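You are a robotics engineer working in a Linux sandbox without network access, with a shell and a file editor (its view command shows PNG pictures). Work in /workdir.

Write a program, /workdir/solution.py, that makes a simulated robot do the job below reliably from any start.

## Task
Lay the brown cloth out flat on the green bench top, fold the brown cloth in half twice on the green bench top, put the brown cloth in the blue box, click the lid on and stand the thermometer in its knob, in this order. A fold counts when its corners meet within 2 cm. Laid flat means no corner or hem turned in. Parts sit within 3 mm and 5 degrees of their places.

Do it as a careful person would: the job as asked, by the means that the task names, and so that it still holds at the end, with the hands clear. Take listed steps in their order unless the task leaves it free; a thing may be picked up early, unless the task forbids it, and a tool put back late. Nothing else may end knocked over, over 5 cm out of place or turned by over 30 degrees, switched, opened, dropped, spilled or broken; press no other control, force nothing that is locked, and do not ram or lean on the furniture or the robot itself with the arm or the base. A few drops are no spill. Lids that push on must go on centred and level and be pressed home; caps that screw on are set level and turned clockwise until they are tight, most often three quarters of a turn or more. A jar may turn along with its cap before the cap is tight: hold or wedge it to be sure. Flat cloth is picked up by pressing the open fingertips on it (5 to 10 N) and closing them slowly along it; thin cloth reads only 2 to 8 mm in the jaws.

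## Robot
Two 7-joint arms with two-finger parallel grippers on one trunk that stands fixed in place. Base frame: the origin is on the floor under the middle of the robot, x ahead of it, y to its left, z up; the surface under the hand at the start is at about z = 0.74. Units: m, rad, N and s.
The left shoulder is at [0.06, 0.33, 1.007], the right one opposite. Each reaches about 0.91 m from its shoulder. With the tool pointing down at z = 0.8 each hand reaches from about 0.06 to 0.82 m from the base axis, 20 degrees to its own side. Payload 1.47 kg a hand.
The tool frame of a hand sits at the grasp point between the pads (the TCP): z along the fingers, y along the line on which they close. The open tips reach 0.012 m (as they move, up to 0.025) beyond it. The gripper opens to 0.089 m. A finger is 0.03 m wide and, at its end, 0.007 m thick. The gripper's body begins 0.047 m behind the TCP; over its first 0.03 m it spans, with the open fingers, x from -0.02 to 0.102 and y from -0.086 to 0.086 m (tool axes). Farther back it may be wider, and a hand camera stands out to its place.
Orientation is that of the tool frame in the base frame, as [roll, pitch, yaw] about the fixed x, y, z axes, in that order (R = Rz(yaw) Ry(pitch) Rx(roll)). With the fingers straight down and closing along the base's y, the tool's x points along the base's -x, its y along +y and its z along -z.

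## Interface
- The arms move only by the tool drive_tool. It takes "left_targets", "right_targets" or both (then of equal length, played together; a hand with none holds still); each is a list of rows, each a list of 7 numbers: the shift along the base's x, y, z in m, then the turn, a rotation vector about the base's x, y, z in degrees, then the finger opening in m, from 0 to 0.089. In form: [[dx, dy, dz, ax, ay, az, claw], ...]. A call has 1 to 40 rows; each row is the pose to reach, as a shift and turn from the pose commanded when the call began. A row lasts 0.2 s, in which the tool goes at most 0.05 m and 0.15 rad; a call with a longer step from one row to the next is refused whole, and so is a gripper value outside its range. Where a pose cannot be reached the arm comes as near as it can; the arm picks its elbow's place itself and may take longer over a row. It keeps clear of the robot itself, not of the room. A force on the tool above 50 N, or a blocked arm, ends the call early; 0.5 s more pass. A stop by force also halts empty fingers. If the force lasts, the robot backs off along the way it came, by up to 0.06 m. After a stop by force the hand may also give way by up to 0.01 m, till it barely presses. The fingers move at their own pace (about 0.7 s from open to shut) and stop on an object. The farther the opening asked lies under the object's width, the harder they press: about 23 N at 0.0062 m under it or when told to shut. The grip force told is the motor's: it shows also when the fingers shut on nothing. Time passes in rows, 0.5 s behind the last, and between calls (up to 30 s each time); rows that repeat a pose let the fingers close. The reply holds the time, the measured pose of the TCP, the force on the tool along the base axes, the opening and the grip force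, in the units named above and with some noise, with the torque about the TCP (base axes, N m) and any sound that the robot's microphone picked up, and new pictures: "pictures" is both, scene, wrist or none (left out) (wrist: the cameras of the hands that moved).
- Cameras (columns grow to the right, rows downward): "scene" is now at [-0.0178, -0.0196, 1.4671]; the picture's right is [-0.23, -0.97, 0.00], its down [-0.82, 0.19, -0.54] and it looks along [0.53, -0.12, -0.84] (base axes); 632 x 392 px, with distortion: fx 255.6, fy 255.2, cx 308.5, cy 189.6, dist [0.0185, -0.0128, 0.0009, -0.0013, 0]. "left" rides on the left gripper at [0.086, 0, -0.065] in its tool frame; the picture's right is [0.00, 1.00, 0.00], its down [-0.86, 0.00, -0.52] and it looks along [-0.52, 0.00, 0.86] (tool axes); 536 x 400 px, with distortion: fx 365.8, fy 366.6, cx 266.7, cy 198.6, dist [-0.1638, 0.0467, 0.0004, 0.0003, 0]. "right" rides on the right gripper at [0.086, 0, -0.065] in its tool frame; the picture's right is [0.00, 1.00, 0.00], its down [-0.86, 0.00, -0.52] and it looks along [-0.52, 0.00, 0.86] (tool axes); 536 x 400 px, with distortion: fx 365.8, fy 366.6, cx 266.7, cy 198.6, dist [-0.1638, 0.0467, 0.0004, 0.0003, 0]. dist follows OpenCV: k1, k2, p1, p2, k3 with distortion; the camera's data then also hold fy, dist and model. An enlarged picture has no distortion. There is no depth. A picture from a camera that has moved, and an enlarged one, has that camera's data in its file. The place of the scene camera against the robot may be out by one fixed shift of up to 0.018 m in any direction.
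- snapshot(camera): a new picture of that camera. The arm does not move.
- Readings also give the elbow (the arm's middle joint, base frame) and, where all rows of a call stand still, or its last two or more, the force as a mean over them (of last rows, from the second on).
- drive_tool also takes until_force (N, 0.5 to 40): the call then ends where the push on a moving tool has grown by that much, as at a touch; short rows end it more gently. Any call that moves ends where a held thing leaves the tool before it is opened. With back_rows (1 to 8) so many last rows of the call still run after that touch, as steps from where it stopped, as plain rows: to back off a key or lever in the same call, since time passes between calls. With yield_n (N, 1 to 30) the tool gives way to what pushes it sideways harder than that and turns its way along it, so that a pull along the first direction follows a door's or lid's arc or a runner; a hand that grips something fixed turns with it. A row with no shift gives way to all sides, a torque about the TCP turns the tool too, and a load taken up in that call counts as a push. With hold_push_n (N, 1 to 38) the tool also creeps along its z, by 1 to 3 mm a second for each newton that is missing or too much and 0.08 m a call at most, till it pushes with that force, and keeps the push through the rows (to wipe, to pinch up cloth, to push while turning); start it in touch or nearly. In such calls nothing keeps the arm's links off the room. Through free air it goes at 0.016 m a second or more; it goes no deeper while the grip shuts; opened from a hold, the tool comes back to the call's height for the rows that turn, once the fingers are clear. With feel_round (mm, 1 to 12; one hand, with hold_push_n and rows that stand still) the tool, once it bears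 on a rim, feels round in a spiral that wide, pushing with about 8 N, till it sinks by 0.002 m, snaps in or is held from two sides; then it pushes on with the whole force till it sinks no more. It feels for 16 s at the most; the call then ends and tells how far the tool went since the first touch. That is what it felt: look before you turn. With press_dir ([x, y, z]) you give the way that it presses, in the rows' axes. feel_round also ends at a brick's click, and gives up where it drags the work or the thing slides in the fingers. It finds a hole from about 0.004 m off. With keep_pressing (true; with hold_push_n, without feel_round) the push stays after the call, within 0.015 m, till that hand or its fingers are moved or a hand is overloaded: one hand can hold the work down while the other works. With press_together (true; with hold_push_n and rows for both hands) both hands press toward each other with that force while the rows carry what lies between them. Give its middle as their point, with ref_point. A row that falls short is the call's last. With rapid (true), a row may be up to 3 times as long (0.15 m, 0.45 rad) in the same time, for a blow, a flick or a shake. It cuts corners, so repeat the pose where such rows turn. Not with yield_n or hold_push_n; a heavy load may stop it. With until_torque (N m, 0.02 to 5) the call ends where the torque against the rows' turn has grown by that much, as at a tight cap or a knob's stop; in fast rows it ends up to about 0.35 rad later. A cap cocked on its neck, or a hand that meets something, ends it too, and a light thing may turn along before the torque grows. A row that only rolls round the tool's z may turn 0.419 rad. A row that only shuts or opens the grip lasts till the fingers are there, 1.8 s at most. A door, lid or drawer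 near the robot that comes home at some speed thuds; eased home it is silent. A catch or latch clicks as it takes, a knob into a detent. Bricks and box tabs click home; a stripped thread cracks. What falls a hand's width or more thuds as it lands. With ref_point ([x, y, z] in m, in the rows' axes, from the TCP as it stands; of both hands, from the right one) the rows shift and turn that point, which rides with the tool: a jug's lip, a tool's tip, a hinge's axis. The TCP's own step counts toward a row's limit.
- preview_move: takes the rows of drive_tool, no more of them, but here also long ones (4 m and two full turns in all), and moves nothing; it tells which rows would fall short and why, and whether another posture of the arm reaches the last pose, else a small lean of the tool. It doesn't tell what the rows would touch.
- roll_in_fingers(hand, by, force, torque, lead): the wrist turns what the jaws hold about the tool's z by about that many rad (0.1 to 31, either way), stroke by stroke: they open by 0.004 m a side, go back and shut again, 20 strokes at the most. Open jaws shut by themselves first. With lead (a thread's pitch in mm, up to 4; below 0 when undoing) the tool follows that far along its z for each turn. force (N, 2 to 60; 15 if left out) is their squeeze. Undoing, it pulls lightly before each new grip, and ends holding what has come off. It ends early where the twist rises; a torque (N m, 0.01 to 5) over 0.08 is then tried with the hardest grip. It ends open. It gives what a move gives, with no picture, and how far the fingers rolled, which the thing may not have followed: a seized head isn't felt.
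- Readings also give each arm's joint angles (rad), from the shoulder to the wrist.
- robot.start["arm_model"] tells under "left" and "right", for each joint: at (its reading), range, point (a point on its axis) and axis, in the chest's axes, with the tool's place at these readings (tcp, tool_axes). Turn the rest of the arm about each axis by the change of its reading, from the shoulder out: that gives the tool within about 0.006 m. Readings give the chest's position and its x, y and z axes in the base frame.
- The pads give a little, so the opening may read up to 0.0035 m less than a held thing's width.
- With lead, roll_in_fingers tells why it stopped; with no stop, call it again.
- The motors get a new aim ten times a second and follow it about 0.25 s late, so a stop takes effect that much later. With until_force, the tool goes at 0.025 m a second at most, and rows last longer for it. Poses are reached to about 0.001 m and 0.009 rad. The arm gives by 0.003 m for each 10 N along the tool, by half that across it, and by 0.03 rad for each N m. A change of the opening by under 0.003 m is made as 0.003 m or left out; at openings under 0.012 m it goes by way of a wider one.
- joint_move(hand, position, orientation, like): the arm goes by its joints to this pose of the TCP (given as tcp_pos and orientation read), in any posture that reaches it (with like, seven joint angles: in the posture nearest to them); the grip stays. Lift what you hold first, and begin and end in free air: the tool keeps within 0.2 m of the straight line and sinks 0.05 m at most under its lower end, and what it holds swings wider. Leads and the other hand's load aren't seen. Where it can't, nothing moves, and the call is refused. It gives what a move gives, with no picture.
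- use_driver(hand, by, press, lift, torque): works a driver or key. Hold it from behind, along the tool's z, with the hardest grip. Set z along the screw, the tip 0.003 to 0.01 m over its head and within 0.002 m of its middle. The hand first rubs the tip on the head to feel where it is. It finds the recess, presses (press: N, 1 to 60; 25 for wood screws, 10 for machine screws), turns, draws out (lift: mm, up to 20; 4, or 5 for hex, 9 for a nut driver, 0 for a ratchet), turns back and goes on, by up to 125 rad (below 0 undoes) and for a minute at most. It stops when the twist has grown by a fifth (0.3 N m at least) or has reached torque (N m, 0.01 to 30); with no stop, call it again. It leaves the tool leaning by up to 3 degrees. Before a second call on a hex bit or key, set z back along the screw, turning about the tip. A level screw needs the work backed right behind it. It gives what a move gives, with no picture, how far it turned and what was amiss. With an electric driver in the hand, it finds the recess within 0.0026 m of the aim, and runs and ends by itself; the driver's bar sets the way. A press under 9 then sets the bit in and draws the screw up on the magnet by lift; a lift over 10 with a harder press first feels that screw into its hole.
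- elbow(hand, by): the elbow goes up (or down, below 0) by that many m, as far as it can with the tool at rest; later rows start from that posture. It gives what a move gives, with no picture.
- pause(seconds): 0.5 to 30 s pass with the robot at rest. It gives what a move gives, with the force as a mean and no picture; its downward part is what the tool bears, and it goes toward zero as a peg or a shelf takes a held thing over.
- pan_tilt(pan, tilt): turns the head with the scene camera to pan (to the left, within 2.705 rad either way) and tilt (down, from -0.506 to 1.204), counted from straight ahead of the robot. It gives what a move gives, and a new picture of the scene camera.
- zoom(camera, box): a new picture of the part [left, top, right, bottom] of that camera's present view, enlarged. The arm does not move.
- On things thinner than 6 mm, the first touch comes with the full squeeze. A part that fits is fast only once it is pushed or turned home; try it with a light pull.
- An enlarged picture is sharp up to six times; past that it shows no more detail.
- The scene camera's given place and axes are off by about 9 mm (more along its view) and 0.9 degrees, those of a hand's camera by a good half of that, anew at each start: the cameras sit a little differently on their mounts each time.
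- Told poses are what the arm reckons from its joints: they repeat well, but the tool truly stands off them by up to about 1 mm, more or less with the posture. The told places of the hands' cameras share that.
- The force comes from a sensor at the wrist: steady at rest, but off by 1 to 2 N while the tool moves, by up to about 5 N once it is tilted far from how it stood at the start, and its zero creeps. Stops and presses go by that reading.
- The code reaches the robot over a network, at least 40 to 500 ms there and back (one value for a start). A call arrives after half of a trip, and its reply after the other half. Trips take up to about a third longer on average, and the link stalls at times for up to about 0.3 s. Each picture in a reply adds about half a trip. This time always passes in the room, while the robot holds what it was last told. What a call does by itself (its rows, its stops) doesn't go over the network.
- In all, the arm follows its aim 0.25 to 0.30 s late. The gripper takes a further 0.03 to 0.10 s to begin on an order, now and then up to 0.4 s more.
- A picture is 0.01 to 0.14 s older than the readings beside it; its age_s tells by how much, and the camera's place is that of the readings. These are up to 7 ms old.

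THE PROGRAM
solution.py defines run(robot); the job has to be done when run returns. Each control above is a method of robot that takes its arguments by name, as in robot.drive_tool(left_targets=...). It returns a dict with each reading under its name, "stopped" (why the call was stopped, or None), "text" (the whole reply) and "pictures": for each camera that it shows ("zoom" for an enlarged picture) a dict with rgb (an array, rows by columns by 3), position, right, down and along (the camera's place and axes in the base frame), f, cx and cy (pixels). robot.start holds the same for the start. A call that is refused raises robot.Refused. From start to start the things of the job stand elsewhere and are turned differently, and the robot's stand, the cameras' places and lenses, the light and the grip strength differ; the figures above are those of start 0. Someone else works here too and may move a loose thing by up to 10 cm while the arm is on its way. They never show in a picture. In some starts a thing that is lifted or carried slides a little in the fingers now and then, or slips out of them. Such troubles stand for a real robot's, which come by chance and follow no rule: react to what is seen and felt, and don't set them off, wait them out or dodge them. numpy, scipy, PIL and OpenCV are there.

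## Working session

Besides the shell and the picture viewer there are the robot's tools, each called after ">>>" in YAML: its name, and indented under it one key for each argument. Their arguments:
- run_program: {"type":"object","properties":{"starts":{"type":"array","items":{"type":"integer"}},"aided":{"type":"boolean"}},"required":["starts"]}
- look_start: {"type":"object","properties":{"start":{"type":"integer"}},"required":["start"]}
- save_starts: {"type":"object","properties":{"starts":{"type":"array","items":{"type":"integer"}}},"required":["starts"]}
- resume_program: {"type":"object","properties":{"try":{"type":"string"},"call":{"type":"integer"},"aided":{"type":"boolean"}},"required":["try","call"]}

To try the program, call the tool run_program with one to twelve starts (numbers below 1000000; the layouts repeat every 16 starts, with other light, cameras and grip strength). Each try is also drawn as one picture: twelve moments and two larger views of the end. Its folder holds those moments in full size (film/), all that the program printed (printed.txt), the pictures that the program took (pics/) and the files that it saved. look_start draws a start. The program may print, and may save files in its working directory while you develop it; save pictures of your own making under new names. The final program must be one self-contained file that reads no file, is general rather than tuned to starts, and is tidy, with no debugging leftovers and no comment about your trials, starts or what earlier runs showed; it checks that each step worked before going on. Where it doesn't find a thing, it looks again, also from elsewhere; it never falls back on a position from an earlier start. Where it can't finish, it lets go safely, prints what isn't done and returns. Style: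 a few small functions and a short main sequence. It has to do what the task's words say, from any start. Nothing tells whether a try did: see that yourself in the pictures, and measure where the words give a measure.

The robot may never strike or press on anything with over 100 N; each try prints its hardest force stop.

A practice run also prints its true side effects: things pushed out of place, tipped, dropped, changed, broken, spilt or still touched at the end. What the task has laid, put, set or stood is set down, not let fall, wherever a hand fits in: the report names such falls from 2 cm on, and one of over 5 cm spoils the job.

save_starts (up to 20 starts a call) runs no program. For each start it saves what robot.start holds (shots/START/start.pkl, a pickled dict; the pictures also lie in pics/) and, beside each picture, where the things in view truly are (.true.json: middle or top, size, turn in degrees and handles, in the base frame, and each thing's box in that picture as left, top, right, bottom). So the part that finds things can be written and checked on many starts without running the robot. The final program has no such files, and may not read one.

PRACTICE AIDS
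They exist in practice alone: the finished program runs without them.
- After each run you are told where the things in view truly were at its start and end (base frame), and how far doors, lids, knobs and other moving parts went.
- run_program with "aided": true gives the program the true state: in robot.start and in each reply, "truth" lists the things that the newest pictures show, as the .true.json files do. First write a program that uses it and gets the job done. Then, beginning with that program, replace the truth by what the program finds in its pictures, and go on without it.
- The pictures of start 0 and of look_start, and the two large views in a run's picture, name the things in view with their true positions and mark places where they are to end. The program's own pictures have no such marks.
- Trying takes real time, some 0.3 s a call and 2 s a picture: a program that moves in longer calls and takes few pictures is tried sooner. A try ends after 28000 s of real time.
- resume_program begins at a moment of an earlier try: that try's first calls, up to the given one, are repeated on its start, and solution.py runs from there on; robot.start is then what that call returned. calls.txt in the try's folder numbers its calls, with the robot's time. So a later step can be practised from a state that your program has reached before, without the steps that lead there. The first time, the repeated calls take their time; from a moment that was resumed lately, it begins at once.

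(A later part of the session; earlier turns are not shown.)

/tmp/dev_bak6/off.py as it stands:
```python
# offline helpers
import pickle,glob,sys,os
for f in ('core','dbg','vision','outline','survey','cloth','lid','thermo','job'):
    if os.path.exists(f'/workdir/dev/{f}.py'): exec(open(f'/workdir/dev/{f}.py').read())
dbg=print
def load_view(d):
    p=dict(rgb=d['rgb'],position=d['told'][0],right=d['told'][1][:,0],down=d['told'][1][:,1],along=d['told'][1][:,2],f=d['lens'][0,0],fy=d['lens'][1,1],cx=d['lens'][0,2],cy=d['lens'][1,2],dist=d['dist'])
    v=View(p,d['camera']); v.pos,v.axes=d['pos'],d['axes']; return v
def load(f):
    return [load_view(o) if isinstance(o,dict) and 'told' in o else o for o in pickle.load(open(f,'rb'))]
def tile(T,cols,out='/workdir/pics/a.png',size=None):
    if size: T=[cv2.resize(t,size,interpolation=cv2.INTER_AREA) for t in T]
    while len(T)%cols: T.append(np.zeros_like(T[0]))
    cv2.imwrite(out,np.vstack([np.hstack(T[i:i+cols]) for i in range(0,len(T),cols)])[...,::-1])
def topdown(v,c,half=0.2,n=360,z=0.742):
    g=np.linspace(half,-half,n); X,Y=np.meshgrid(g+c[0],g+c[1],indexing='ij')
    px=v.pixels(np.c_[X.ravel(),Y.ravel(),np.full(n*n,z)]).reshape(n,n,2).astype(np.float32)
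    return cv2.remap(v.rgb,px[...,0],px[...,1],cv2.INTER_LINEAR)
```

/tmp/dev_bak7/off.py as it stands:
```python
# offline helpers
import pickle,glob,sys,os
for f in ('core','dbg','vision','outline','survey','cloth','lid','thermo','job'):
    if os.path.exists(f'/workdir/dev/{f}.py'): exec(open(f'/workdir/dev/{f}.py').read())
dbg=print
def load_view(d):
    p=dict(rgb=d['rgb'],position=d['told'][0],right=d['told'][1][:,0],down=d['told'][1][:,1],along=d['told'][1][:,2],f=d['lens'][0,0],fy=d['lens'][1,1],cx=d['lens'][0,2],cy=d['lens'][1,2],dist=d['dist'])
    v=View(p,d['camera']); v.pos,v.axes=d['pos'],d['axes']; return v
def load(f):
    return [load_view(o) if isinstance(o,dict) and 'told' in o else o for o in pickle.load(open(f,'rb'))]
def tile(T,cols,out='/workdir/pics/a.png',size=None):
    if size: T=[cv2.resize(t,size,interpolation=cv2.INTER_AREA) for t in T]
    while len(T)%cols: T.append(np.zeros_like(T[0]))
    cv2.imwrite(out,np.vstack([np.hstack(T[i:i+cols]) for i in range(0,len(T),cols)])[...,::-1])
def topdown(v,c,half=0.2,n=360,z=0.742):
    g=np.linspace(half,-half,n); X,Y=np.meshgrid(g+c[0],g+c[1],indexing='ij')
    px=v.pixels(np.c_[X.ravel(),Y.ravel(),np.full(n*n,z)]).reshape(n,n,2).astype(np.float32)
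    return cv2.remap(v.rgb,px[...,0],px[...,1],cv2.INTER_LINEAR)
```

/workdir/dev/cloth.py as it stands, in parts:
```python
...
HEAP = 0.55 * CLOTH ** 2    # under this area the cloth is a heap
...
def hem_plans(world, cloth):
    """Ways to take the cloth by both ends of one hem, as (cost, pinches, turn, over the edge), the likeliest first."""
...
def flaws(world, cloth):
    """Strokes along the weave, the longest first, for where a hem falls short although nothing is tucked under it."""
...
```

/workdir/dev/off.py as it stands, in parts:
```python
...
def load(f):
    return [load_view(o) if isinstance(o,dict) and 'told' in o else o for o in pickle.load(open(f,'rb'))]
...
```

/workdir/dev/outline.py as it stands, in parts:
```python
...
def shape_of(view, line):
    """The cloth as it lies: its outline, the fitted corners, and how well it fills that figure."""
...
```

```bash
cd /workdir && cat dev/off.py && cat > /tmp/chk.py <<'E'
exec(open('/workdir/dev/off.py').read())
exec(open('/workdir/dev/job.py').read().split('FOLDING = ')[0]) if False else None
P=dict(diag=0.037,jaw=0.036)
import time
for d in sorted(glob.glob('/workdir/runs/051_*')):
  sts=[l[6:] for l in open(d+'/log.txt') if l.startswith('STATE')]
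  if not sts: continue
  for f in sorted(glob.glob(d+'/*_cloth.pkl'))[:5]:
    w=SimpleNamespace(**{k:np.array(v) for k,v in eval(sts[-1])['world'].items()}); w.let_go=[]; w.scraped=[180]; w.tried=[]; w.shun=1
    v,line,tr=load(f); cl=shape_of(v,line); t=time.time()
    pl=hem_plans(w,cl); fl=flaws(w,cl) if cl.area>HEAP else []
    print(f[-24:], len(pl), [(round(p[0],1),int(p[2]),p[3]) for p in pl[:2]], len(fl), '%.1f'%(time.time()-t))
E
python3 /tmp/chk.py 2>&1 | tail -60
```

```text
# offline helpers
import pickle,glob,sys,os
for f in ('core','dbg','vision','outline','survey','cloth','fold','lid','thermo','job'):
    if os.path.exists(f'/workdir/dev/{f}.py'): exec(open(f'/workdir/dev/{f}.py').read())
dbg=print
def load_view(d):
    p=dict(rgb=d['rgb'],position=d['told'][0],right=d['told'][1][:,0],down=d['told'][1][:,1],along=d['told'][1][:,2],f=d['lens'][0,0],fy=d['lens'][1,1],cx=d['lens'][0,2],cy=d['lens'][1,2],dist=d['dist'])
    v=View(p,d['camera']); v.pos,v.axes=d['pos'],d['axes']; return v
def load(f):
    return [load_view(o) if isinstance(o,dict) and 'told' in o else o for o in pickle.load(open(f,'rb'))]
def tile(T,cols,out='/workdir/pics/a.png',size=None):
    if size: T=[cv2.resize(t,size,interpolation=cv2.INTER_AREA) for t in T]
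    while len(T)%cols: T.append(np.zeros_like(T[0]))
    cv2.imwrite(out,np.vstack([np.hstack(T[i:i+cols]) for i in range(0,len(T),cols)])[...,::-1])
def topdown(v,c,half=0.2,n=360,z=0.742):
    g=np.linspace(half,-half,n); X,Y=np.meshgrid(g+c[0],g+c[1],indexing='ij')
    px=v.pixels(np.c_[X.ravel(),Y.ravel(),np.full(n*n,z)]).reshape(n,n,2).astype(np.float32)
    return cv2.remap(v.rgb,px[...,0],px[...,1],cv2.INTER_LINEAR)
51_start11/007_cloth.pkl 7 [(np.float64(10.9), -11, True), (np.float64(11.6), 39, True)] 0 0.1
051_start2/002_cloth.pkl 7 [(np.float64(10.3), 33, False), (np.float64(14.8), -67, True)] 0 0.1
051_start2/003_cloth.pkl 7 [(np.float64(11.2), -56, True), (np.float64(11.4), -58, True)] 0 0.1
051_start2/004_cloth.pkl 7 [(np.float64(9.8), -51, False), (np.float64(10.4), -52, False)] 0 0.1
   tucked [93, -177, -87, 2] [0.002 0.023 0.076 0.008] [0.  0.5 1.  1. ] scraped [180]
051_start2/005_cloth.pkl 7 [(np.float64(-2.0), -93, True), (np.float64(-1.5), -3, True)] 3 0.2
   tucked [178, -91, -1, 89] [0.001 0.003 0.003 0.002] [0.  0.3 0.  1. ] scraped [180]
051_start2/006_cloth.pkl 7 [(np.float64(-3.6), 92, True), (np.float64(-1.7), 6, True)] 0 0.2
051_start3/002_cloth.pkl 7 [(np.float64(12.6), 19, False), (np.float64(13.7), -5, False)] 0 0.1
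   tucked [176, -94, -3, 85] [0.005 0.025 0.028 0.081] [1. 0. 1. 1.] scraped [180]
051_start3/003_cloth.pkl 7 [(np.float64(-1.7), 87, True), (np.float64(0.4), -87, True)] 0 0.2
   tucked [91, -179, -89, 0] [0.002 0.001 0.002 0.002] [0.  0.  0.4 0. ] scraped [180]
051_start3/004_cloth.pkl 7 [(np.float64(-3.7), -90, True), (np.float64(-3.7), -1, True)] 0 0.2
051_start3/005_cloth.pkl 6 [(np.float64(9.8), 93, True), (np.float64(10.3), -86, False)] 0 0.1
051_start3/006_cloth.pkl 7 [(np.float64(10.0), -2, True), (np.float64(10.4), -39, True)] 0 0.1
051_start4/001_cloth.pkl 7 [(np.float64(11.4), 11, False), (np.float64(12.7), -4, False)] 0 0.1
   tucked [96, -174, -84, 6] [0.01  0.001 0.026 0.012] [1. 0. 1. 1.] scraped [180]
051_start4/002_cloth.pkl 7 [(np.float64(-2.8), -92, True), (np.float64(-0.9), -2, True)] 0 0.2
   tucked [178, -92, -2, 87] [0.002 0.001 0.002 0.057] [1. 0. 0. 1.] scraped [180]
051_start4/003_cloth.pkl 7 [(np.float64(-4.4), 90, True), (np.float64(-2.1), 2, True)] 0 0.2
   tucked [92, -178, -88, 2] [0.06  0.003 0.006 0.024] [1.  1.  0.1 1. ] scraped [180]
051_start4/004_cloth.pkl 7 [(np.float64(-3.0), 90, True), (np.float64(-0.5), -89, True)] 0 0.2
   tucked [91, -179, -89, 0] [0.03  0.004 0.003 0.003] [1. 1. 0. 0.] scraped [180]
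051_start4/005_cloth.pkl 7 [(np.float64(-4.3), 89, True), (np.float64(-2.2), 1, True)] 1 0.2
051_start5/002_cloth.pkl 7 [(np.float64(14.0), 17, False), (np.float64(14.4), -20, False)] 0 0.1
   tucked [95, -175, -85, 5] [0.001 0.001 0.035 0.014] [0.2 0.  1.  1. ] scraped [180]
051_start5/003_cloth.pkl 7 [(np.float64(-2.7), -95, True), (np.float64(-0.8), -6, True)] 0 0.2
   tucked [178, -91, -1, 89] [0.001 0.002 0.002 0.002] [0. 0. 0. 0.] scraped [180]
051_start5/004_cloth.pkl 7 [(np.float64(-3.9), -87, True), (np.float64(-3.8), 0, True)] 0 0.2
051_start5/005_cloth.pkl 5 [(np.float64(9.8), 86, True), (np.float64(9.9), 1, True)] 0 0.1
051_start5/006_cloth.pkl 7 [(np.float64(10.0), -7, True), (np.float64(11.0), -46, True)] 0 0.1
051_start6/001_cloth.pkl 7 [(np.float64(10.7), 18, False), (np.float64(11.7), 0, False)] 0 0.1
   tucked [92, -178, -88, 1] [0.001 0.001 0.001 0.001] [0. 0. 0. 0.] scraped [180]
051_start6/002_cloth.pkl 7 [(np.float64(-4.2), 87, True), (np.float64(-4.0), -1, True)] 0 0.2
051_start6/003_cloth.pkl 6 [(np.float64(8.9), 90, True), (np.float64(9.2), -89, False)] 0 0.1
051_start6/004_cloth.pkl 7 [(np.float64(11.3), -8, True), (np.float64(11.7), -43, True)] 0 0.1
051_start7/002_cloth.pkl 7 [(np.float64(12.1), 5, False), (np.float64(12.6), 79, True)] 0 0.1
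051_start7/003_cloth.pkl 7 [(np.float64(13.1), -56, True), (np.float64(13.7), -52, True)] 0 0.1
051_start7/004_cloth.pkl 7 [(np.float64(14.0), -42, False), (np.float64(15.0), -47, False)] 0 0.1
   tucked [178, -91, -1, 89] [0.002 0.086 0.017 0.011] [0. 1. 1. 1.] scraped [180]
051_start7/005_cloth.pkl 7 [(np.float64(-1.8), -87, True), (np.float64(-0.7), 96, True)] 0 0.2
   tucked [93, -176, -87, 3] [0.002 0.001 0.071 0.002] [0. 0. 1. 1.] scraped [180]
051_start7/006_cloth.pkl 7 [(np.float64(-4.2), -93, True), (np.float64(-1.9), -1, True)] 0 0.2
051_start8/001_cloth.pkl 7 [(np.float64(13.1), 29, False), (np.float64(14.3), 39, True)] 0 0.1
051_start8/002_cloth.pkl 7 [(np.float64(10.8), 91, True), (np.float64(11.0), -88, False)] 0 0.1
   tucked [90, -180, -90, 0] [0.001 0.002 0.038 0.032] [1.  0.  0.1 1. ] scraped [180]
051_start8/003_cloth.pkl 7 [(np.float64(-2.6), -90, True), (np.float64(0.1), 1, True)] 0 0.2
   tucked [178, -91, -1, 89] [0.001 0.001 0.001 0.001] [0. 0. 0. 1.] scraped [180]
051_start8/004_cloth.pkl 7 [(np.float64(-4.2), 90, True), (np.float64(-2.1), -88, True)] 0 0.2
   tucked [94, -176, -86, 3] [0.002 0.002 0.002 0.001] [0. 0. 0. 0.] scraped [180]
051_start8/005_cloth.pkl 7 [(np.float64(-3.9), 85, True), (np.float64(-3.8), -3, True)] 0 0.2
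051_start9/001_cloth.pkl 7 [(np.float64(12.7), -5, False), (np.float64(14.0), -20, False)] 0 0.1
   tucked [169, -100, -10, 80] [0.026 0.004 0.016 0.083] [1.  0.  0.6 1. ] scraped [180]
051_start9/002_cloth.pkl 7 [(np.float64(-0.6), 14, True), (np.float64(0.4), 97, True)] 2 0.2
   tucked [178, -91, -1, 89] [0.002 0.043 0.025 0.001] [0. 1. 1. 1.] scraped [180]
051_start9/003_cloth.pkl 7 [(np.float64(-2.5), -89, True), (np.float64(-0.7), 2, True)] 0 0.2
   tucked [178, -92, -2, 87] [0.002 0.002 0.002 0.038] [1. 0. 0. 0.] scraped [180]
051_start9/004_cloth.pkl 7 [(np.float64(-4.5), 91, True), (np.float64(-2.4), 2, True)] 0 0.2
   tucked [90, -179, -89, 1] [0.012 0.001 0.001 0.002] [0.  0.3 0.  0. ] scraped [180]
051_start9/005_cloth.pkl 7 [(np.float64(-4.1), 89, True), (np.float64(-2.9), -2, True)] 0 0.2
```

>>> run_program:
  starts: [0,1,2,3,4,5,6,7,8,9,10,11]
  aided: true

```text
start 0: the program ran to its end; ended at 521 s after 227 calls; force stops 0; side effects: none; picture: runs/052_start0/film.png
truly, at the start (base frame, m): brown cloth middle [0.44, -0.105, 0.758], its own corners [[0.477, -0.031, 0.741], [0.545, -0.1, 0.742], [0.331, -0.171, 0.741], [0.345, 0.009, 0.742]], 33% lying open; green bench top top [0.6, -0.1, 0.74], turned -90.0 degrees; blue box top [0.47, -0.425, 0.798], turned -90.0 degrees; thermometer middle [0.311, 0.16, 0.76], turned 68.0 degrees; white lid middle [0.599, 0.144, 0.76], turned 70.0 degrees; blue box middle [0.47, -0.425, 0.791], turned -90.0 degrees; thermometer stand middle [0.33, 0.225, 0.758], turned -90.0 degrees
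truly, at the end (base frame, m): brown cloth middle [0.482, -0.044, 0.742], its own corners [[0.638, -0.21, 0.742], [0.317, -0.194, 0.741], [0.338, 0.12, 0.756], [0.596, 0.095, 0.741]], 94% lying open; green bench top top [0.6, -0.1, 0.74], turned -90.0 degrees; blue box top [0.47, -0.425, 0.798], turned -90.0 degrees; thermometer middle [0.311, 0.16, 0.76], turned 68.0 degrees; white lid middle [0.6, 0.285, 0.76], turned 90.0 degrees; blue box middle [0.47, -0.425, 0.791], turned -90.0 degrees; thermometer stand middle [0.33, 0.225, 0.758], turned -90.0 degrees
Trouble: the cloth does not come out neat

start 1: the program ran to its end; ended at 484 s after 218 calls; force stops 0; side effects: none; picture: runs/052_start1/film.png
truly, at the start (base frame, m): brown cloth middle [0.533, 0.068, 0.755], its own corners [[0.577, 0.116, 0.741], [0.644, 0.084, 0.744], [0.451, -0.044, 0.741], [0.462, 0.175, 0.742]], 37% lying open; green bench top top [0.65, 0.05, 0.74], turned -90.0 degrees; blue box top [0.52, -0.275, 0.798], turned -90.0 degrees; thermometer middle [0.434, 0.282, 0.76], turned -84.0 degrees; white lid middle [0.706, 0.415, 0.76], turned -58.0 degrees; blue box middle [0.52, -0.275, 0.791], turned -90.0 degrees; thermometer stand middle [0.386, 0.375, 0.758], turned -94.0 degrees
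truly, at the end (base frame, m): 
Trouble: the cloth does not come out neat

start 2: the program ran to its end; ended at 472 s after 224 calls; force stops 0; side effects: none; picture: runs/052_start2/film.png
truly, at the start (base frame, m): brown cloth middle [0.513, -0.011, 0.757], its own corners [[0.579, 0.024, 0.741], [0.617, -0.043, 0.747], [0.4, -0.076, 0.741], [0.486, 0.124, 0.741]], 35% lying open; green bench top top [0.7, 0.05, 0.74], turned -90.0 degrees; blue box top [0.57, -0.275, 0.798], turned -90.0 degrees; thermometer middle [0.541, 0.241, 0.76], turned -147.0 degrees; white lid middle [0.756, 0.336, 0.76], turned 8.0 degrees; blue box middle [0.57, -0.275, 0.791], turned -90.0 degrees; thermometer stand middle [0.43, 0.375, 0.758], turned -90.0 degrees
truly, at the end (base frame, m): brown cloth middle [0.589, 0.071, 0.743], its own corners [[0.42, 0.207, 0.746], [0.739, 0.23, 0.741], [0.662, -0.068, 0.741], [0.451, -0.056, 0.741]], 81% lying open; green bench top top [0.7, 0.05, 0.74], turned -90.0 degrees; blue box top [0.57, -0.276, 0.798], turned -90.0 degrees; thermometer middle [0.541, 0.377, 0.76], turned 134.0 degrees; white lid middle [0.737, 0.435, 0.76], turned 0.0 degrees; thermometer stand middle [0.43, 0.375, 0.758], turned -90.0 degrees; blue box middle [0.57, -0.276, 0.791], turned -90.0 degrees
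Trouble: the cloth does not come out neat

start 3: the program ran to its end; ended at 427 s after 192 calls; force stops 0; side effects: none; picture: runs/052_start3/film.png
truly, at the start (base frame, m): brown cloth middle [0.485, 0.02, 0.756], its own corners [[0.538, 0.059, 0.741], [0.59, 0.013, 0.741], [0.404, -0.063, 0.741], [0.453, 0.128, 0.742]], 29% lying open; green bench top top [0.65, 0.05, 0.74], turned -90.0 degrees; blue box top [0.52, -0.275, 0.798], turned -90.0 degrees; thermometer middle [0.421, 0.217, 0.76], turned 108.0 degrees; white lid middle [0.707, 0.322, 0.76], turned 110.0 degrees; thermometer stand middle [0.38, 0.375, 0.758], turned -90.0 degrees; blue box middle [0.52, -0.275, 0.791], turned -90.0 degrees
truly, at the end (base frame, m): brown cloth middle [0.562, 0.055, 0.751], its own corners [[0.429, 0.116, 0.741], [0.557, 0.175, 0.746], [0.44, -0.006, 0.751], [0.569, 0.097, 0.773]], 30% lying open; green bench top top [0.65, 0.05, 0.74], turned -90.0 degrees; blue box top [0.52, -0.275, 0.798], turned -90.0 degrees; thermometer middle [0.482, 0.377, 0.76], turned 28.0 degrees; white lid middle [0.707, 0.441, 0.76], turned 90.0 degrees; thermometer stand middle [0.38, 0.375, 0.758], turned -90.0 degrees; blue box middle [0.52, -0.275, 0.791], turned -90.0 degrees
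Trouble: the cloth does not come out neat

start 4: the program ran to its end; ended at 399 s after 197 calls; force stops 7, the hardest at 55 N; side effects: none; picture: runs/052_start4/film.png
truly, at the start (base frame, m): brown cloth middle [0.487, -0.034, 0.757], its own corners [[0.529, 0.016, 0.741], [0.589, -0.031, 0.741], [0.406, -0.157, 0.742], [0.424, 0.081, 0.742]], 33% lying open; green bench top top [0.6, 0.0, 0.74], turned -90.0 degrees; blue box top [0.47, -0.325, 0.798], turned -90.0 degrees; thermometer middle [0.302, 0.284, 0.768], turned 79.0 degrees; white lid middle [0.588, 0.375, 0.76], turned 116.0 degrees; thermometer stand middle [0.324, 0.321, 0.758], turned -111.0 degrees; blue box middle [0.47, -0.325, 0.791], turned -90.0 degrees
truly, at the end (base frame, m): brown cloth middle [0.491, -0.305, 0.809], its own corners [[0.547, -0.418, 0.807], [0.553, -0.418, 0.799], [0.554, -0.407, 0.799], [0.464, -0.195, 0.811]], 26% lying open; green bench top top [0.6, 0.0, 0.74], turned -90.0 degrees; blue box top [0.471, -0.325, 0.798], turned -90.0 degrees; thermometer middle [0.302, 0.284, 0.768], turned 79.0 degrees; white lid middle [0.587, 0.39, 0.76], turned 99.0 degrees; blue box middle [0.471, -0.325, 0.791], turned -90.0 degrees; thermometer stand middle [0.324, 0.321, 0.758], turned -111.0 degrees
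Trouble: the cloth does not come out neat

start 5: the program ran to its end; ended at 465 s after 225 calls; force stops 0; side effects: none; picture: runs/052_start5/film.png
truly, at the start (base frame, m): brown cloth middle [0.443, -0.038, 0.755], its own corners [[0.5, 0.003, 0.741], [0.547, -0.057, 0.749], [0.336, -0.086, 0.741], [0.395, 0.085, 0.742]], 30% lying open; green bench top top [0.6, 0.0, 0.74], turned -90.0 degrees; blue box top [0.47, -0.325, 0.798], turned -90.0 degrees; thermometer middle [0.325, 0.114, 0.76], turned 130.0 degrees; white lid middle [0.54, 0.387, 0.76], turned 111.0 degrees; thermometer stand middle [0.309, 0.218, 0.758], turned -95.0 degrees; blue box middle [0.47, -0.325, 0.791], turned -90.0 degrees
truly, at the end (base frame, m): brown cloth middle [0.475, -0.337, 0.802], its own corners [[0.55, -0.417, 0.799], [0.551, -0.402, 0.799], [0.546, -0.418, 0.809], [0.552, -0.416, 0.803]], 26% lying open; green bench top top [0.6, 0.0, 0.74], turned -90.0 degrees; blue box top [0.47, -0.325, 0.798], turned -90.0 degrees; thermometer middle [0.325, 0.334, 0.76], turned 50.0 degrees; white lid middle [0.541, 0.386, 0.76], turned 90.0 degrees; blue box middle [0.47, -0.325, 0.791], turned -90.0 degrees; thermometer stand middle [0.309, 0.218, 0.758], turned -95.0 degrees

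start 6: the program ran to its end; ended at 494 s after 219 calls; force stops 0; side effects: none; picture: runs/052_start6/film.png
truly, at the start (base frame, m): brown cloth middle [0.515, 0.082, 0.756], its own corners [[0.569, 0.121, 0.741], [0.618, 0.088, 0.752], [0.45, -0.022, 0.741], [0.506, 0.191, 0.742]], 33% lying open; green bench top top [0.65, 0.05, 0.74], turned -90.0 degrees; blue box top [0.52, -0.275, 0.798], turned -90.0 degrees; thermometer middle [0.492, 0.308, 0.76], turned 58.0 degrees; white lid middle [0.773, 0.264, 0.76], turned -107.0 degrees; blue box middle [0.52, -0.275, 0.791], turned -90.0 degrees; thermometer stand middle [0.38, 0.375, 0.758], turned -90.0 degrees
truly, at the end (base frame, m): brown cloth middle [0.495, 0.053, 0.742], its own corners [[0.658, -0.028, 0.747], [0.332, -0.024, 0.746], [0.33, -0.019, 0.745], [0.655, -0.023, 0.741]], 51% lying open; green bench top top [0.65, 0.05, 0.74], turned -90.0 degrees; blue box top [0.52, -0.275, 0.798], turned -90.0 degrees; thermometer middle [0.492, 0.308, 0.76], turned 58.0 degrees; white lid middle [0.733, 0.444, 0.76], turned -107.0 degrees; thermometer stand middle [0.38, 0.375, 0.758], turned -90.0 degrees; blue box middle [0.52, -0.275, 0.791], turned -90.0 degrees
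Trouble: the cloth does not come out neat

start 7: the program ran to its end; ended at 529 s after 233 calls; force stops 0; side effects: none; picture: runs/052_start7/film.png
truly, at the start (base frame, m): brown cloth middle [0.442, 0.07, 0.758], its own corners [[0.457, 0.14, 0.741], [0.532, 0.1, 0.741], [0.34, -0.013, 0.741], [0.354, 0.171, 0.742]], 31% lying open; green bench top top [0.6, 0.05, 0.74], turned -90.0 degrees; blue box top [0.47, -0.275, 0.798], turned -90.0 degrees; thermometer middle [0.291, 0.289, 0.76], turned -15.0 degrees; white lid middle [0.652, 0.374, 0.76], turned 45.0 degrees; blue box middle [0.47, -0.275, 0.791], turned -90.0 degrees; thermometer stand middle [0.341, 0.375, 0.758], turned -81.0 degrees
truly, at the end (base frame, m): 
Trouble: the cloth does not come out neat

start 8: the program ran to its end; ended at 444 s after 190 calls; force stops 0; side effects: none; picture: runs/052_start8/film.png
truly, at the start (base frame, m): brown cloth middle [0.397, 0.034, 0.757], its own corners [[0.457, 0.062, 0.741], [0.497, -0.005, 0.743], [0.279, 0.01, 0.741], [0.369, 0.16, 0.742]], 31% lying open; green bench top top [0.55, 0.05, 0.74], turned -90.0 degrees; blue box top [0.42, -0.275, 0.798], turned -90.0 degrees; thermometer middle [0.298, 0.465, 0.76], turned 0.0 degrees; white lid middle [0.584, 0.379, 0.76], turned -17.0 degrees; blue box middle [0.42, -0.275, 0.791], turned -90.0 degrees; thermometer stand middle [0.28, 0.375, 0.758], turned -90.0 degrees
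truly, at the end (base frame, m): brown cloth middle [0.463, 0.089, 0.742], its own corners [[0.309, 0.256, 0.746], [0.627, 0.245, 0.745], [0.621, -0.071, 0.751], [0.313, -0.065, 0.746]], 98% lying open; green bench top top [0.55, 0.05, 0.74], turned -90.0 degrees; blue box top [0.42, -0.275, 0.798], turned -90.0 degrees; thermometer middle [0.298, 0.465, 0.76], turned 0.0 degrees; white lid middle [0.584, 0.439, 0.76], turned 1.0 degrees; thermometer stand middle [0.28, 0.375, 0.758], turned -90.0 degrees; blue box middle [0.42, -0.275, 0.791], turned -90.0 degrees
Trouble: the cloth does not come out neat

start 9: the program ran to its end; ended at 447 s after 216 calls; force stops 0; side effects: none; picture: runs/052_start9/film.png
truly, at the start (base frame, m): brown cloth middle [0.428, 0.004, 0.756], its own corners [[0.463, 0.061, 0.741], [0.537, 0.034, 0.744], [0.334, -0.088, 0.743], [0.336, 0.098, 0.742]], 32% lying open; green bench top top [0.6, 0.05, 0.74], turned -90.0 degrees; blue box top [0.47, -0.275, 0.798], turned -90.0 degrees; thermometer middle [0.362, 0.386, 0.768], turned -112.0 degrees; white lid middle [0.626, 0.288, 0.76], turned 164.0 degrees; blue box middle [0.47, -0.275, 0.791], turned -90.0 degrees; thermometer stand middle [0.372, 0.415, 0.758], turned -94.0 degrees
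truly, at the end (base frame, m): brown cloth middle [0.408, 0.043, 0.744], its own corners [[0.331, -0.019, 0.756], [0.329, -0.031, 0.743], [0.342, -0.037, 0.757], [0.332, -0.033, 0.754]], 26% lying open; green bench top top [0.6, 0.05, 0.74], turned -90.0 degrees; blue box top [0.47, -0.275, 0.798], turned -90.0 degrees; thermometer middle [0.362, 0.386, 0.768], turned -112.0 degrees; white lid middle [0.685, 0.449, 0.76], turned 164.0 degrees; thermometer stand middle [0.372, 0.415, 0.758], turned -94.0 degrees; blue box middle [0.47, -0.275, 0.791], turned -90.0 degrees
Trouble: the cloth does not come out neat

start 10: the program ran to its end; ended at 396 s after 167 calls; force stops 1, the hardest at 59 N; side effects: none; picture: runs/052_start10/film.png
truly, at the start (base frame, m): brown cloth middle [0.505, 0.051, 0.755], its own corners [[0.572, 0.099, 0.743], [0.612, 0.021, 0.743], [0.38, -0.008, 0.744], [0.436, 0.173, 0.742]], 33% lying open; green bench top top [0.65, 0.05, 0.74], turned -90.0 degrees; blue box top [0.52, -0.275, 0.798], turned -90.0 degrees; thermometer middle [0.445, 0.469, 0.76], turned -170.0 degrees; white lid middle [0.701, 0.223, 0.76], turned 80.0 degrees; thermometer stand middle [0.38, 0.375, 0.758], turned -90.0 degrees; blue box middle [0.52, -0.275, 0.791], turned -90.0 degrees
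truly, at the end (base frame, m): brown cloth middle [0.468, 0.077, 0.746], its own corners [[0.274, 0.057, 0.744], [0.572, 0.114, 0.751], [0.659, 0.127, 0.741], [0.374, 0.238, 0.741]], 59% lying open; green bench top top [0.65, 0.05, 0.74], turned -90.0 degrees; blue box top [0.52, -0.275, 0.798], turned -90.0 degrees; thermometer middle [0.445, 0.469, 0.76], turned -170.0 degrees; white lid middle [0.702, 0.443, 0.76], turned 80.0 degrees; thermometer stand middle [0.38, 0.375, 0.758], turned -90.0 degrees; blue box middle [0.52, -0.275, 0.791], turned -90.0 degrees
Trouble: the cloth does not come out neat

start 11: the program ran to its end; ended at 484 s after 217 calls; force stops 0; side effects: none; picture: runs/052_start11/film.png
truly, at the start (base frame, m): brown cloth middle [0.58, 0.005, 0.756], its own corners [[0.616, 0.06, 0.741], [0.668, 0.025, 0.741], [0.488, -0.059, 0.741], [0.506, 0.12, 0.742]], 31% lying open; green bench top top [0.7, 0.0, 0.74], turned -90.0 degrees; blue box top [0.57, -0.325, 0.798], turned -90.0 degrees; thermometer middle [0.431, 0.18, 0.76], turned 160.0 degrees; white lid middle [0.677, 0.335, 0.76], turned 147.0 degrees; blue box middle [0.57, -0.325, 0.791], turned -90.0 degrees; thermometer stand middle [0.43, 0.325, 0.758], turned -90.0 degrees
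truly, at the end (base frame, m): brown cloth middle [0.459, 0.02, 0.744], its own corners [[0.39, -0.055, 0.75], [0.378, -0.053, 0.741], [0.377, -0.057, 0.743], [0.38, -0.055, 0.748]], 26% lying open; green bench top top [0.7, 0.0, 0.74], turned -90.0 degrees; blue box top [0.57, -0.325, 0.798], turned -90.0 degrees; thermometer middle [0.488, 0.431, 0.76], turned 112.0 degrees; white lid middle [0.677, 0.395, 0.76], turned 180.0 degrees; thermometer stand middle [0.43, 0.325, 0.758], turned -90.0 degrees; blue box middle [0.57, -0.325, 0.791], turned -90.0 degrees
Trouble: a move was cut short: stopped in row 5 (left hand): the held thing left the tool; the commanded pose is now the measured one
Trouble: the cloth does not come out neat
```

```bash
cd /workdir; grep -H FAILED runs/052_*/log.txt | cut -c1-150; grep -H LEFT runs/052_*/log.txt; python3 folds.py 052; ROWS=1 python3 /tmp/seq.py 11 175 052_start0 052_start1 052_start2 052_start3 052_start4 052_start5 | grep -v tucked
```

```text
runs/052_start0/log.txt:FAILED the turned-in part is out of reach
runs/052_start0/log.txt:FAILED the cloth does not come out neat
runs/052_start1/log.txt:FAILED the cloth does not come out neat
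runs/052_start10/log.txt:FAILED a move was cut short: stopped in row 11 (right hand): the force on the tool passed its limit at 59 N (the readings are
runs/052_start10/log.txt:FAILED a move was cut short: stopped in row 27 (left hand): the held thing left the tool; the commanded pose is now the measu
runs/052_start10/log.txt:FAILED the cloth does not come out neat
runs/052_start11/log.txt:FAILED a move was cut short: stopped in row 5 (left hand): the held thing left the tool; the commanded pose is now the measur
runs/052_start11/log.txt:FAILED the cloth has slipped out of the fingers
runs/052_start11/log.txt:FAILED the cloth does not come out neat
runs/052_start2/log.txt:FAILED the turned-in part is out of reach
runs/052_start2/log.txt:FAILED the cloth does not come out neat
runs/052_start3/log.txt:FAILED a move was cut short: stopped in row 14 (left hand): the held thing left the tool; the commanded pose is now the measur
runs/052_start3/log.txt:FAILED the left hand fell short of its aim
runs/052_start3/log.txt:FAILED the cloth does not come out neat
runs/052_start4/log.txt:FAILED a move was cut short: stopped in row 23 (right hand): the force on the tool passed its limit at 50 N (the readings are 
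runs/052_start4/log.txt:FAILED the left hand fell short of its aim
runs/052_start4/log.txt:FAILED a move was cut short: stopped in row 26 (right hand): the force on the tool passed its limit at 50 N (the readings are 
runs/052_start4/log.txt:FAILED a move was cut short: stopped in row 26 (right hand): the force on the tool passed its limit at 55 N (the readings are 
runs/052_start4/log.txt:FAILED a move was cut short: stopped in row 26 (left hand): the force on the tool passed its limit at 50 N (the readings are f
runs/052_start4/log.txt:FAILED a move was cut short: stopped in row 26 (right hand): the force on the tool passed its limit at 50 N (the readings are 
runs/052_start4/log.txt:FAILED a move was cut short: stopped in row 26 (right hand): the force on the tool passed its limit at 50 N (the readings are 
runs/052_start4/log.txt:FAILED a move was cut short: stopped in row 26 (right hand): the force on the tool passed its limit at 50 N (the readings are 
runs/052_start4/log.txt:FAILED the cloth does not come out neat
runs/052_start5/log.txt:FAILED a ply stays on the bench
runs/052_start6/log.txt:FAILED the cloth does not come out neat
runs/052_start7/log.txt:FAILED a ply stays on the bench
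runs/052_start7/log.txt:FAILED a ply stays on the bench
runs/052_start7/log.txt:FAILED the cloth does not come out neat
runs/052_start8/log.txt:FAILED the cloth does not come out neat
runs/052_start9/log.txt:FAILED a ply stays on the bench
runs/052_start9/log.txt:FAILED a ply stays on the bench
runs/052_start9/log.txt:FAILED a ply stays on the bench
runs/052_start9/log.txt:FAILED a ply stays on the bench
runs/052_start9/log.txt:FAILED the cloth does not come out neat
runs/052_start11/log.txt:   LEFT left 0.00
runs/052_start11/log.txt:   LEFT right 0.00
runs/052_start4/log.txt:   LEFT left 0.00
runs/052_start4/log.txt:   LEFT right 0.00
runs/052_start4/log.txt:   LEFT right 0.41
runs/052_start5/log.txt:   LEFT left 0.00
runs/052_start5/log.txt:   LEFT right 0.00
runs/052_start5/log.txt:   LEFT right 0.75
runs/052_start5/log.txt:   LEFT right 0.00
runs/052_start7/log.txt:   LEFT left 0.00
runs/052_start7/log.txt:   LEFT right 0.00
runs/052_start7/log.txt:   LEFT right 0.88
runs/052_start7/log.txt:   LEFT right 1.00
runs/052_start7/log.txt:   LEFT right 0.43
runs/052_start9/log.txt:   LEFT left 0.00
runs/052_start9/log.txt:   LEFT right 0.00
runs/052_start9/log.txt:   LEFT right 0.76
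runs/052_start9/log.txt:   LEFT right 0.93
runs/052_start9/log.txt:   LEFT right 0.98
runs/052_start9/log.txt:   LEFT right 0.91
052_4   fold1 2.3/2.3 2.3/2.3>None  top-bottom (near,far): out   4   4 along  -3  -5  z   0   5   1   4  3D   7   7
052_4   fold2 2.0/2.9 2.0/2.3>None  x   4  -2  -4   1 | y   2  -0  -2   1 | z   7   4   2   0  3D 10 2D 9 {cbrush=True
052_4   box   4.0 3.2>None  x  18  24  24 -66 | y -56 -56 -44 156 | z   8   0   0   2  3D 230 2D 230 {aside=0.045
052_5   fold1 3.9/2.9 2.3/2.9>None  top-bottom (near,far): out   5   5 along  -3  -3  z   0   4   2   6  3D   7   7
052_5   fold2 2.1/2.9 2.1/2.9>None  x  -1  -1  -2   3 | y   2  -2  -1   1 | z  10   5   2   0  3D 11 2D 5 {cbrush=False
052_5   miss  3.6 3.6 FAILED>None  x   1  -1  -2   2 | y  -1  -2   0   2 | z  15   9   6   0  3D 15 2D 5 {aside=0.03
052_5   box   4.4 4.4>None  x  -4   2   0   1 | y  -5  -3  -4  11 | z  10   4   0   0  3D 20 2D 17 {aside=0.03
052_6   fold1 2.6/2.6 2.6/2.6>None  top-bottom (near,far): out   5   4 along   3   4  z   4   5   0   6  3D   5   8
052_7   fold1 3.5/3.5 2.6/2.9>None  top-bottom (near,far): out -12   3 along   4  -5  z   1  22   7   7  3D  24   5
052_7   fold2 1.9/3.8 1.9/3.5>None  x 134 133 -131 -137 | y   0  -6   8  -3 | z  39  40  21   0  3D 274 2D 271 {cbrush=False
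052_7   miss  3.5 3.5 FAILED>None  x 134 133 -131 -137 | y   0  -6   8  -3 | z  39  40  21   0  3D 274 2D 271 {aside=0.045
052_7   miss  4.5 4.5 FAILED>None  x 134 133 -131 -137 | y   0  -6   8  -3 | z  39  40  21   0  3D 274 2D 271 {aside=0.045
052_7   miss  3.8 3.8>None  x 134 133 -131 -137 | y   0  -6   8  -3 | z  39  40  21   0  3D 274 2D 271 {aside=0.045
052_9   fold1 3.2/2.3 2.7/2.3>None  top-bottom (near,far): out  11   6 along  -8  -6  z  10  16   1   3  3D  15   9
052_9   fold2 2.1/2.1 2.1/2.1>None  x  11   1 -11  -1 | y  -2  -2  -2   6 | z   7   6   5   0  3D 22 2D 22 {cbrush=False
052_9   miss  3.2 3.2 FAILED>None  x   8   2 -10  -2 | y  -6  -2   4   6 | z  10   5   7   0  3D 21 2D 21 {aside=0.03
052_9   miss  4.0 3.6 FAILED>None  x   7   2  -7  -3 | y  -6  -1   4   3 | z   8   5  11   0  3D 17 2D 17 {aside=0.03
052_9   miss  4.0 3.6 FAILED>None  x  10  -1  -8  -2 | y  -4  -1   4   1 | z  14  10  10   0  3D 20 2D 20 {aside=0.03
052_9   miss  5.3 4.8 FAILED>None  x   8  -2  -2  -4 | y  -7  -3  11  -1 | z  14  11  13   0  3D 21 2D 21 {aside=0.03
052_11  fold1 2.5/4.8 2.5/2.5>None  top-bottom (near,far): out   6   7 along   1   2  z   0   2   0   5  3D   6   9
052_11  fold2 3.1/2.5 2.0/2.5>None  x   9  -1  -4  -3 | y   0   0  -2   2 | z   9   7   2   0  3D 15 2D 13 {cbrush=False
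```

View /workdir/pics/a.png

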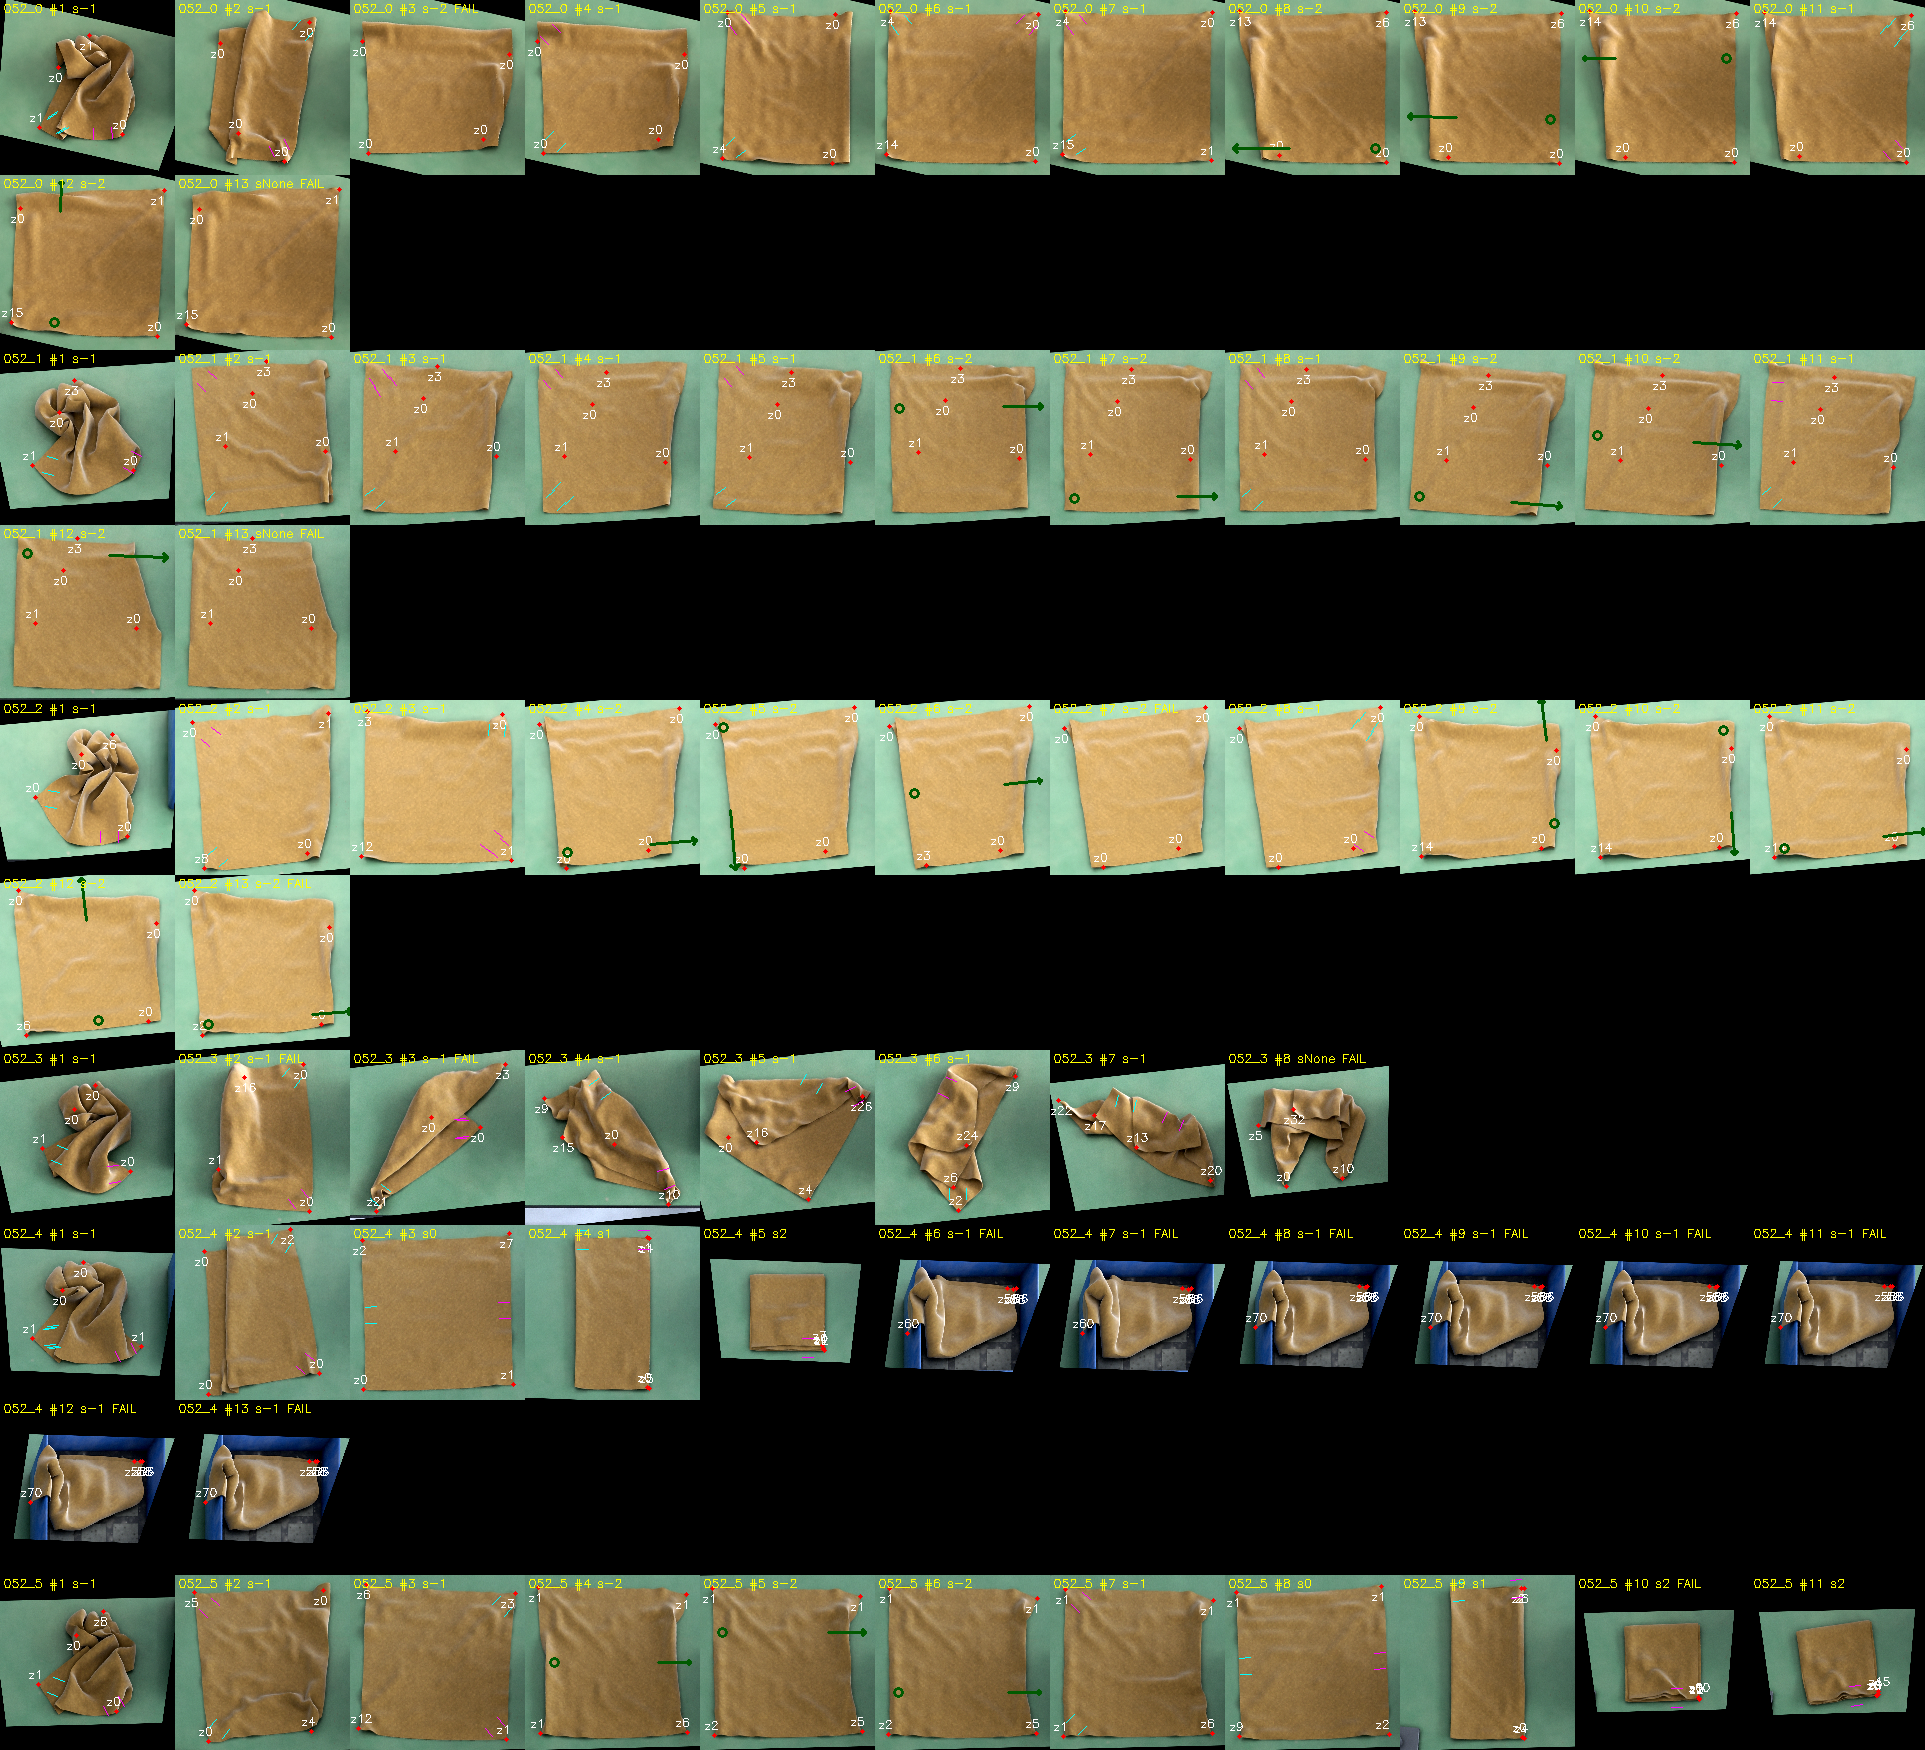

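```bash
cd /workdir && ROWS=1 python3 /tmp/seq.py 11 175 052_start6 052_start7 052_start8 052_start9:1-11 052_start10 052_start11 | grep -v tucked; grep -E "SEEN|STAGE|TAKE" runs/052_start0/log.txt | cut -c1-200 | head -40
```

```text
   SEEN sides [0.2105 0.149  0.2283 0.1822] blunt 0.0166 dent 0.0193 bulge 0.0229 area 0.356
STAGE -1 real 117
   TAKE {'left': (array([ 0.3542, -0.0264]), 0.036, 30), 'right': (array([ 0.3316, -0.1275]), 0.04, -4)} False
   SEEN sides [0.308  0.2072 0.3175 0.1881] blunt 0.0393 dent 0.0305 bulge 0.0145 area 0.577
STAGE -1 real 355
   TAKE {'right': (array([ 0.3477, -0.1142]), 0.036, 99), 'left': (array([ 0.6047, -0.1678]), 0.036, 99)} True
   SEEN sides [0.2562 0.3329 0.2928 0.2829] blunt 0.0106 dent 0.0084 bulge 0.0071 area 0.823
STAGE -2 real 506
   SEEN sides [0.2562 0.3328 0.2928 0.2829] blunt 0.0104 dent 0.0083 bulge 0.0072 area 0.823
STAGE -1 real 510
   TAKE {'right': (array([0.6413, 0.1048]), 0.036, -93), 'left': (array([0.4075, 0.091 ]), 0.036, -93)} True
   SEEN sides [0.3265 0.2675 0.3169 0.2783] blunt 0.0060 dent 0.0052 bulge 0.0107 area 0.860
STAGE -1 real 671
   TAKE {'right': (array([0.6067, 0.0446]), 0.036, -88), 'left': (array([0.3381, 0.0526]), 0.036, -87)} True
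   SEEN sides [0.3262 0.3237 0.323  0.3216] blunt 0.0118 dent 0.0084 bulge 0.0056 area 1.021
STAGE -1 real 792
   TAKE {'right': (array([ 0.5992, -0.198 ]), 0.036, 1), 'left': (array([0.6006, 0.075 ]), 0.036, 1)} True
   SEEN sides [0.3247 0.3217 0.3257 0.321 ] blunt 0.0135 dent 0.0100 bulge 0.0074 area 1.017
STAGE -1 real 914
   TAKE {'right': (array([0.6  , 0.073]), 0.036, -90), 'left': (array([0.3375, 0.0724]), 0.036, -90)} True
   SEEN sides [0.3317 0.3248 0.3218 0.2599] blunt 0.0046 dent 0.0058 bulge 0.0089 area 0.928
STAGE -2 real 1032
   SEEN sides [0.328  0.3205 0.3217 0.2687] blunt 0.0028 dent 0.0072 bulge 0.0124 area 0.933
STAGE -2 real 1079
   SEEN sides [0.3249 0.3172 0.3214 0.2721] blunt 0.0036 dent 0.0063 bulge 0.0081 area 0.927
STAGE -2 real 1118
   SEEN sides [0.3212 0.3197 0.318  0.2708] blunt 0.0044 dent 0.0039 bulge 0.0079 area 0.919
STAGE -1 real 1154
   TAKE {'right': (array([ 0.3376, -0.1757]), 0.036, 92), 'left': (array([ 0.6059, -0.1885]), 0.036, 92)} True
   SEEN sides [0.3291 0.3244 0.2969 0.3201] blunt 0.0097 dent 0.0070 bulge 0.0030 area 0.978
STAGE -2 real 1287
   SEEN sides [0.3318 0.3197 0.3036 0.3177] blunt 0.0105 dent 0.0075 bulge 0.0031 area 0.983
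```

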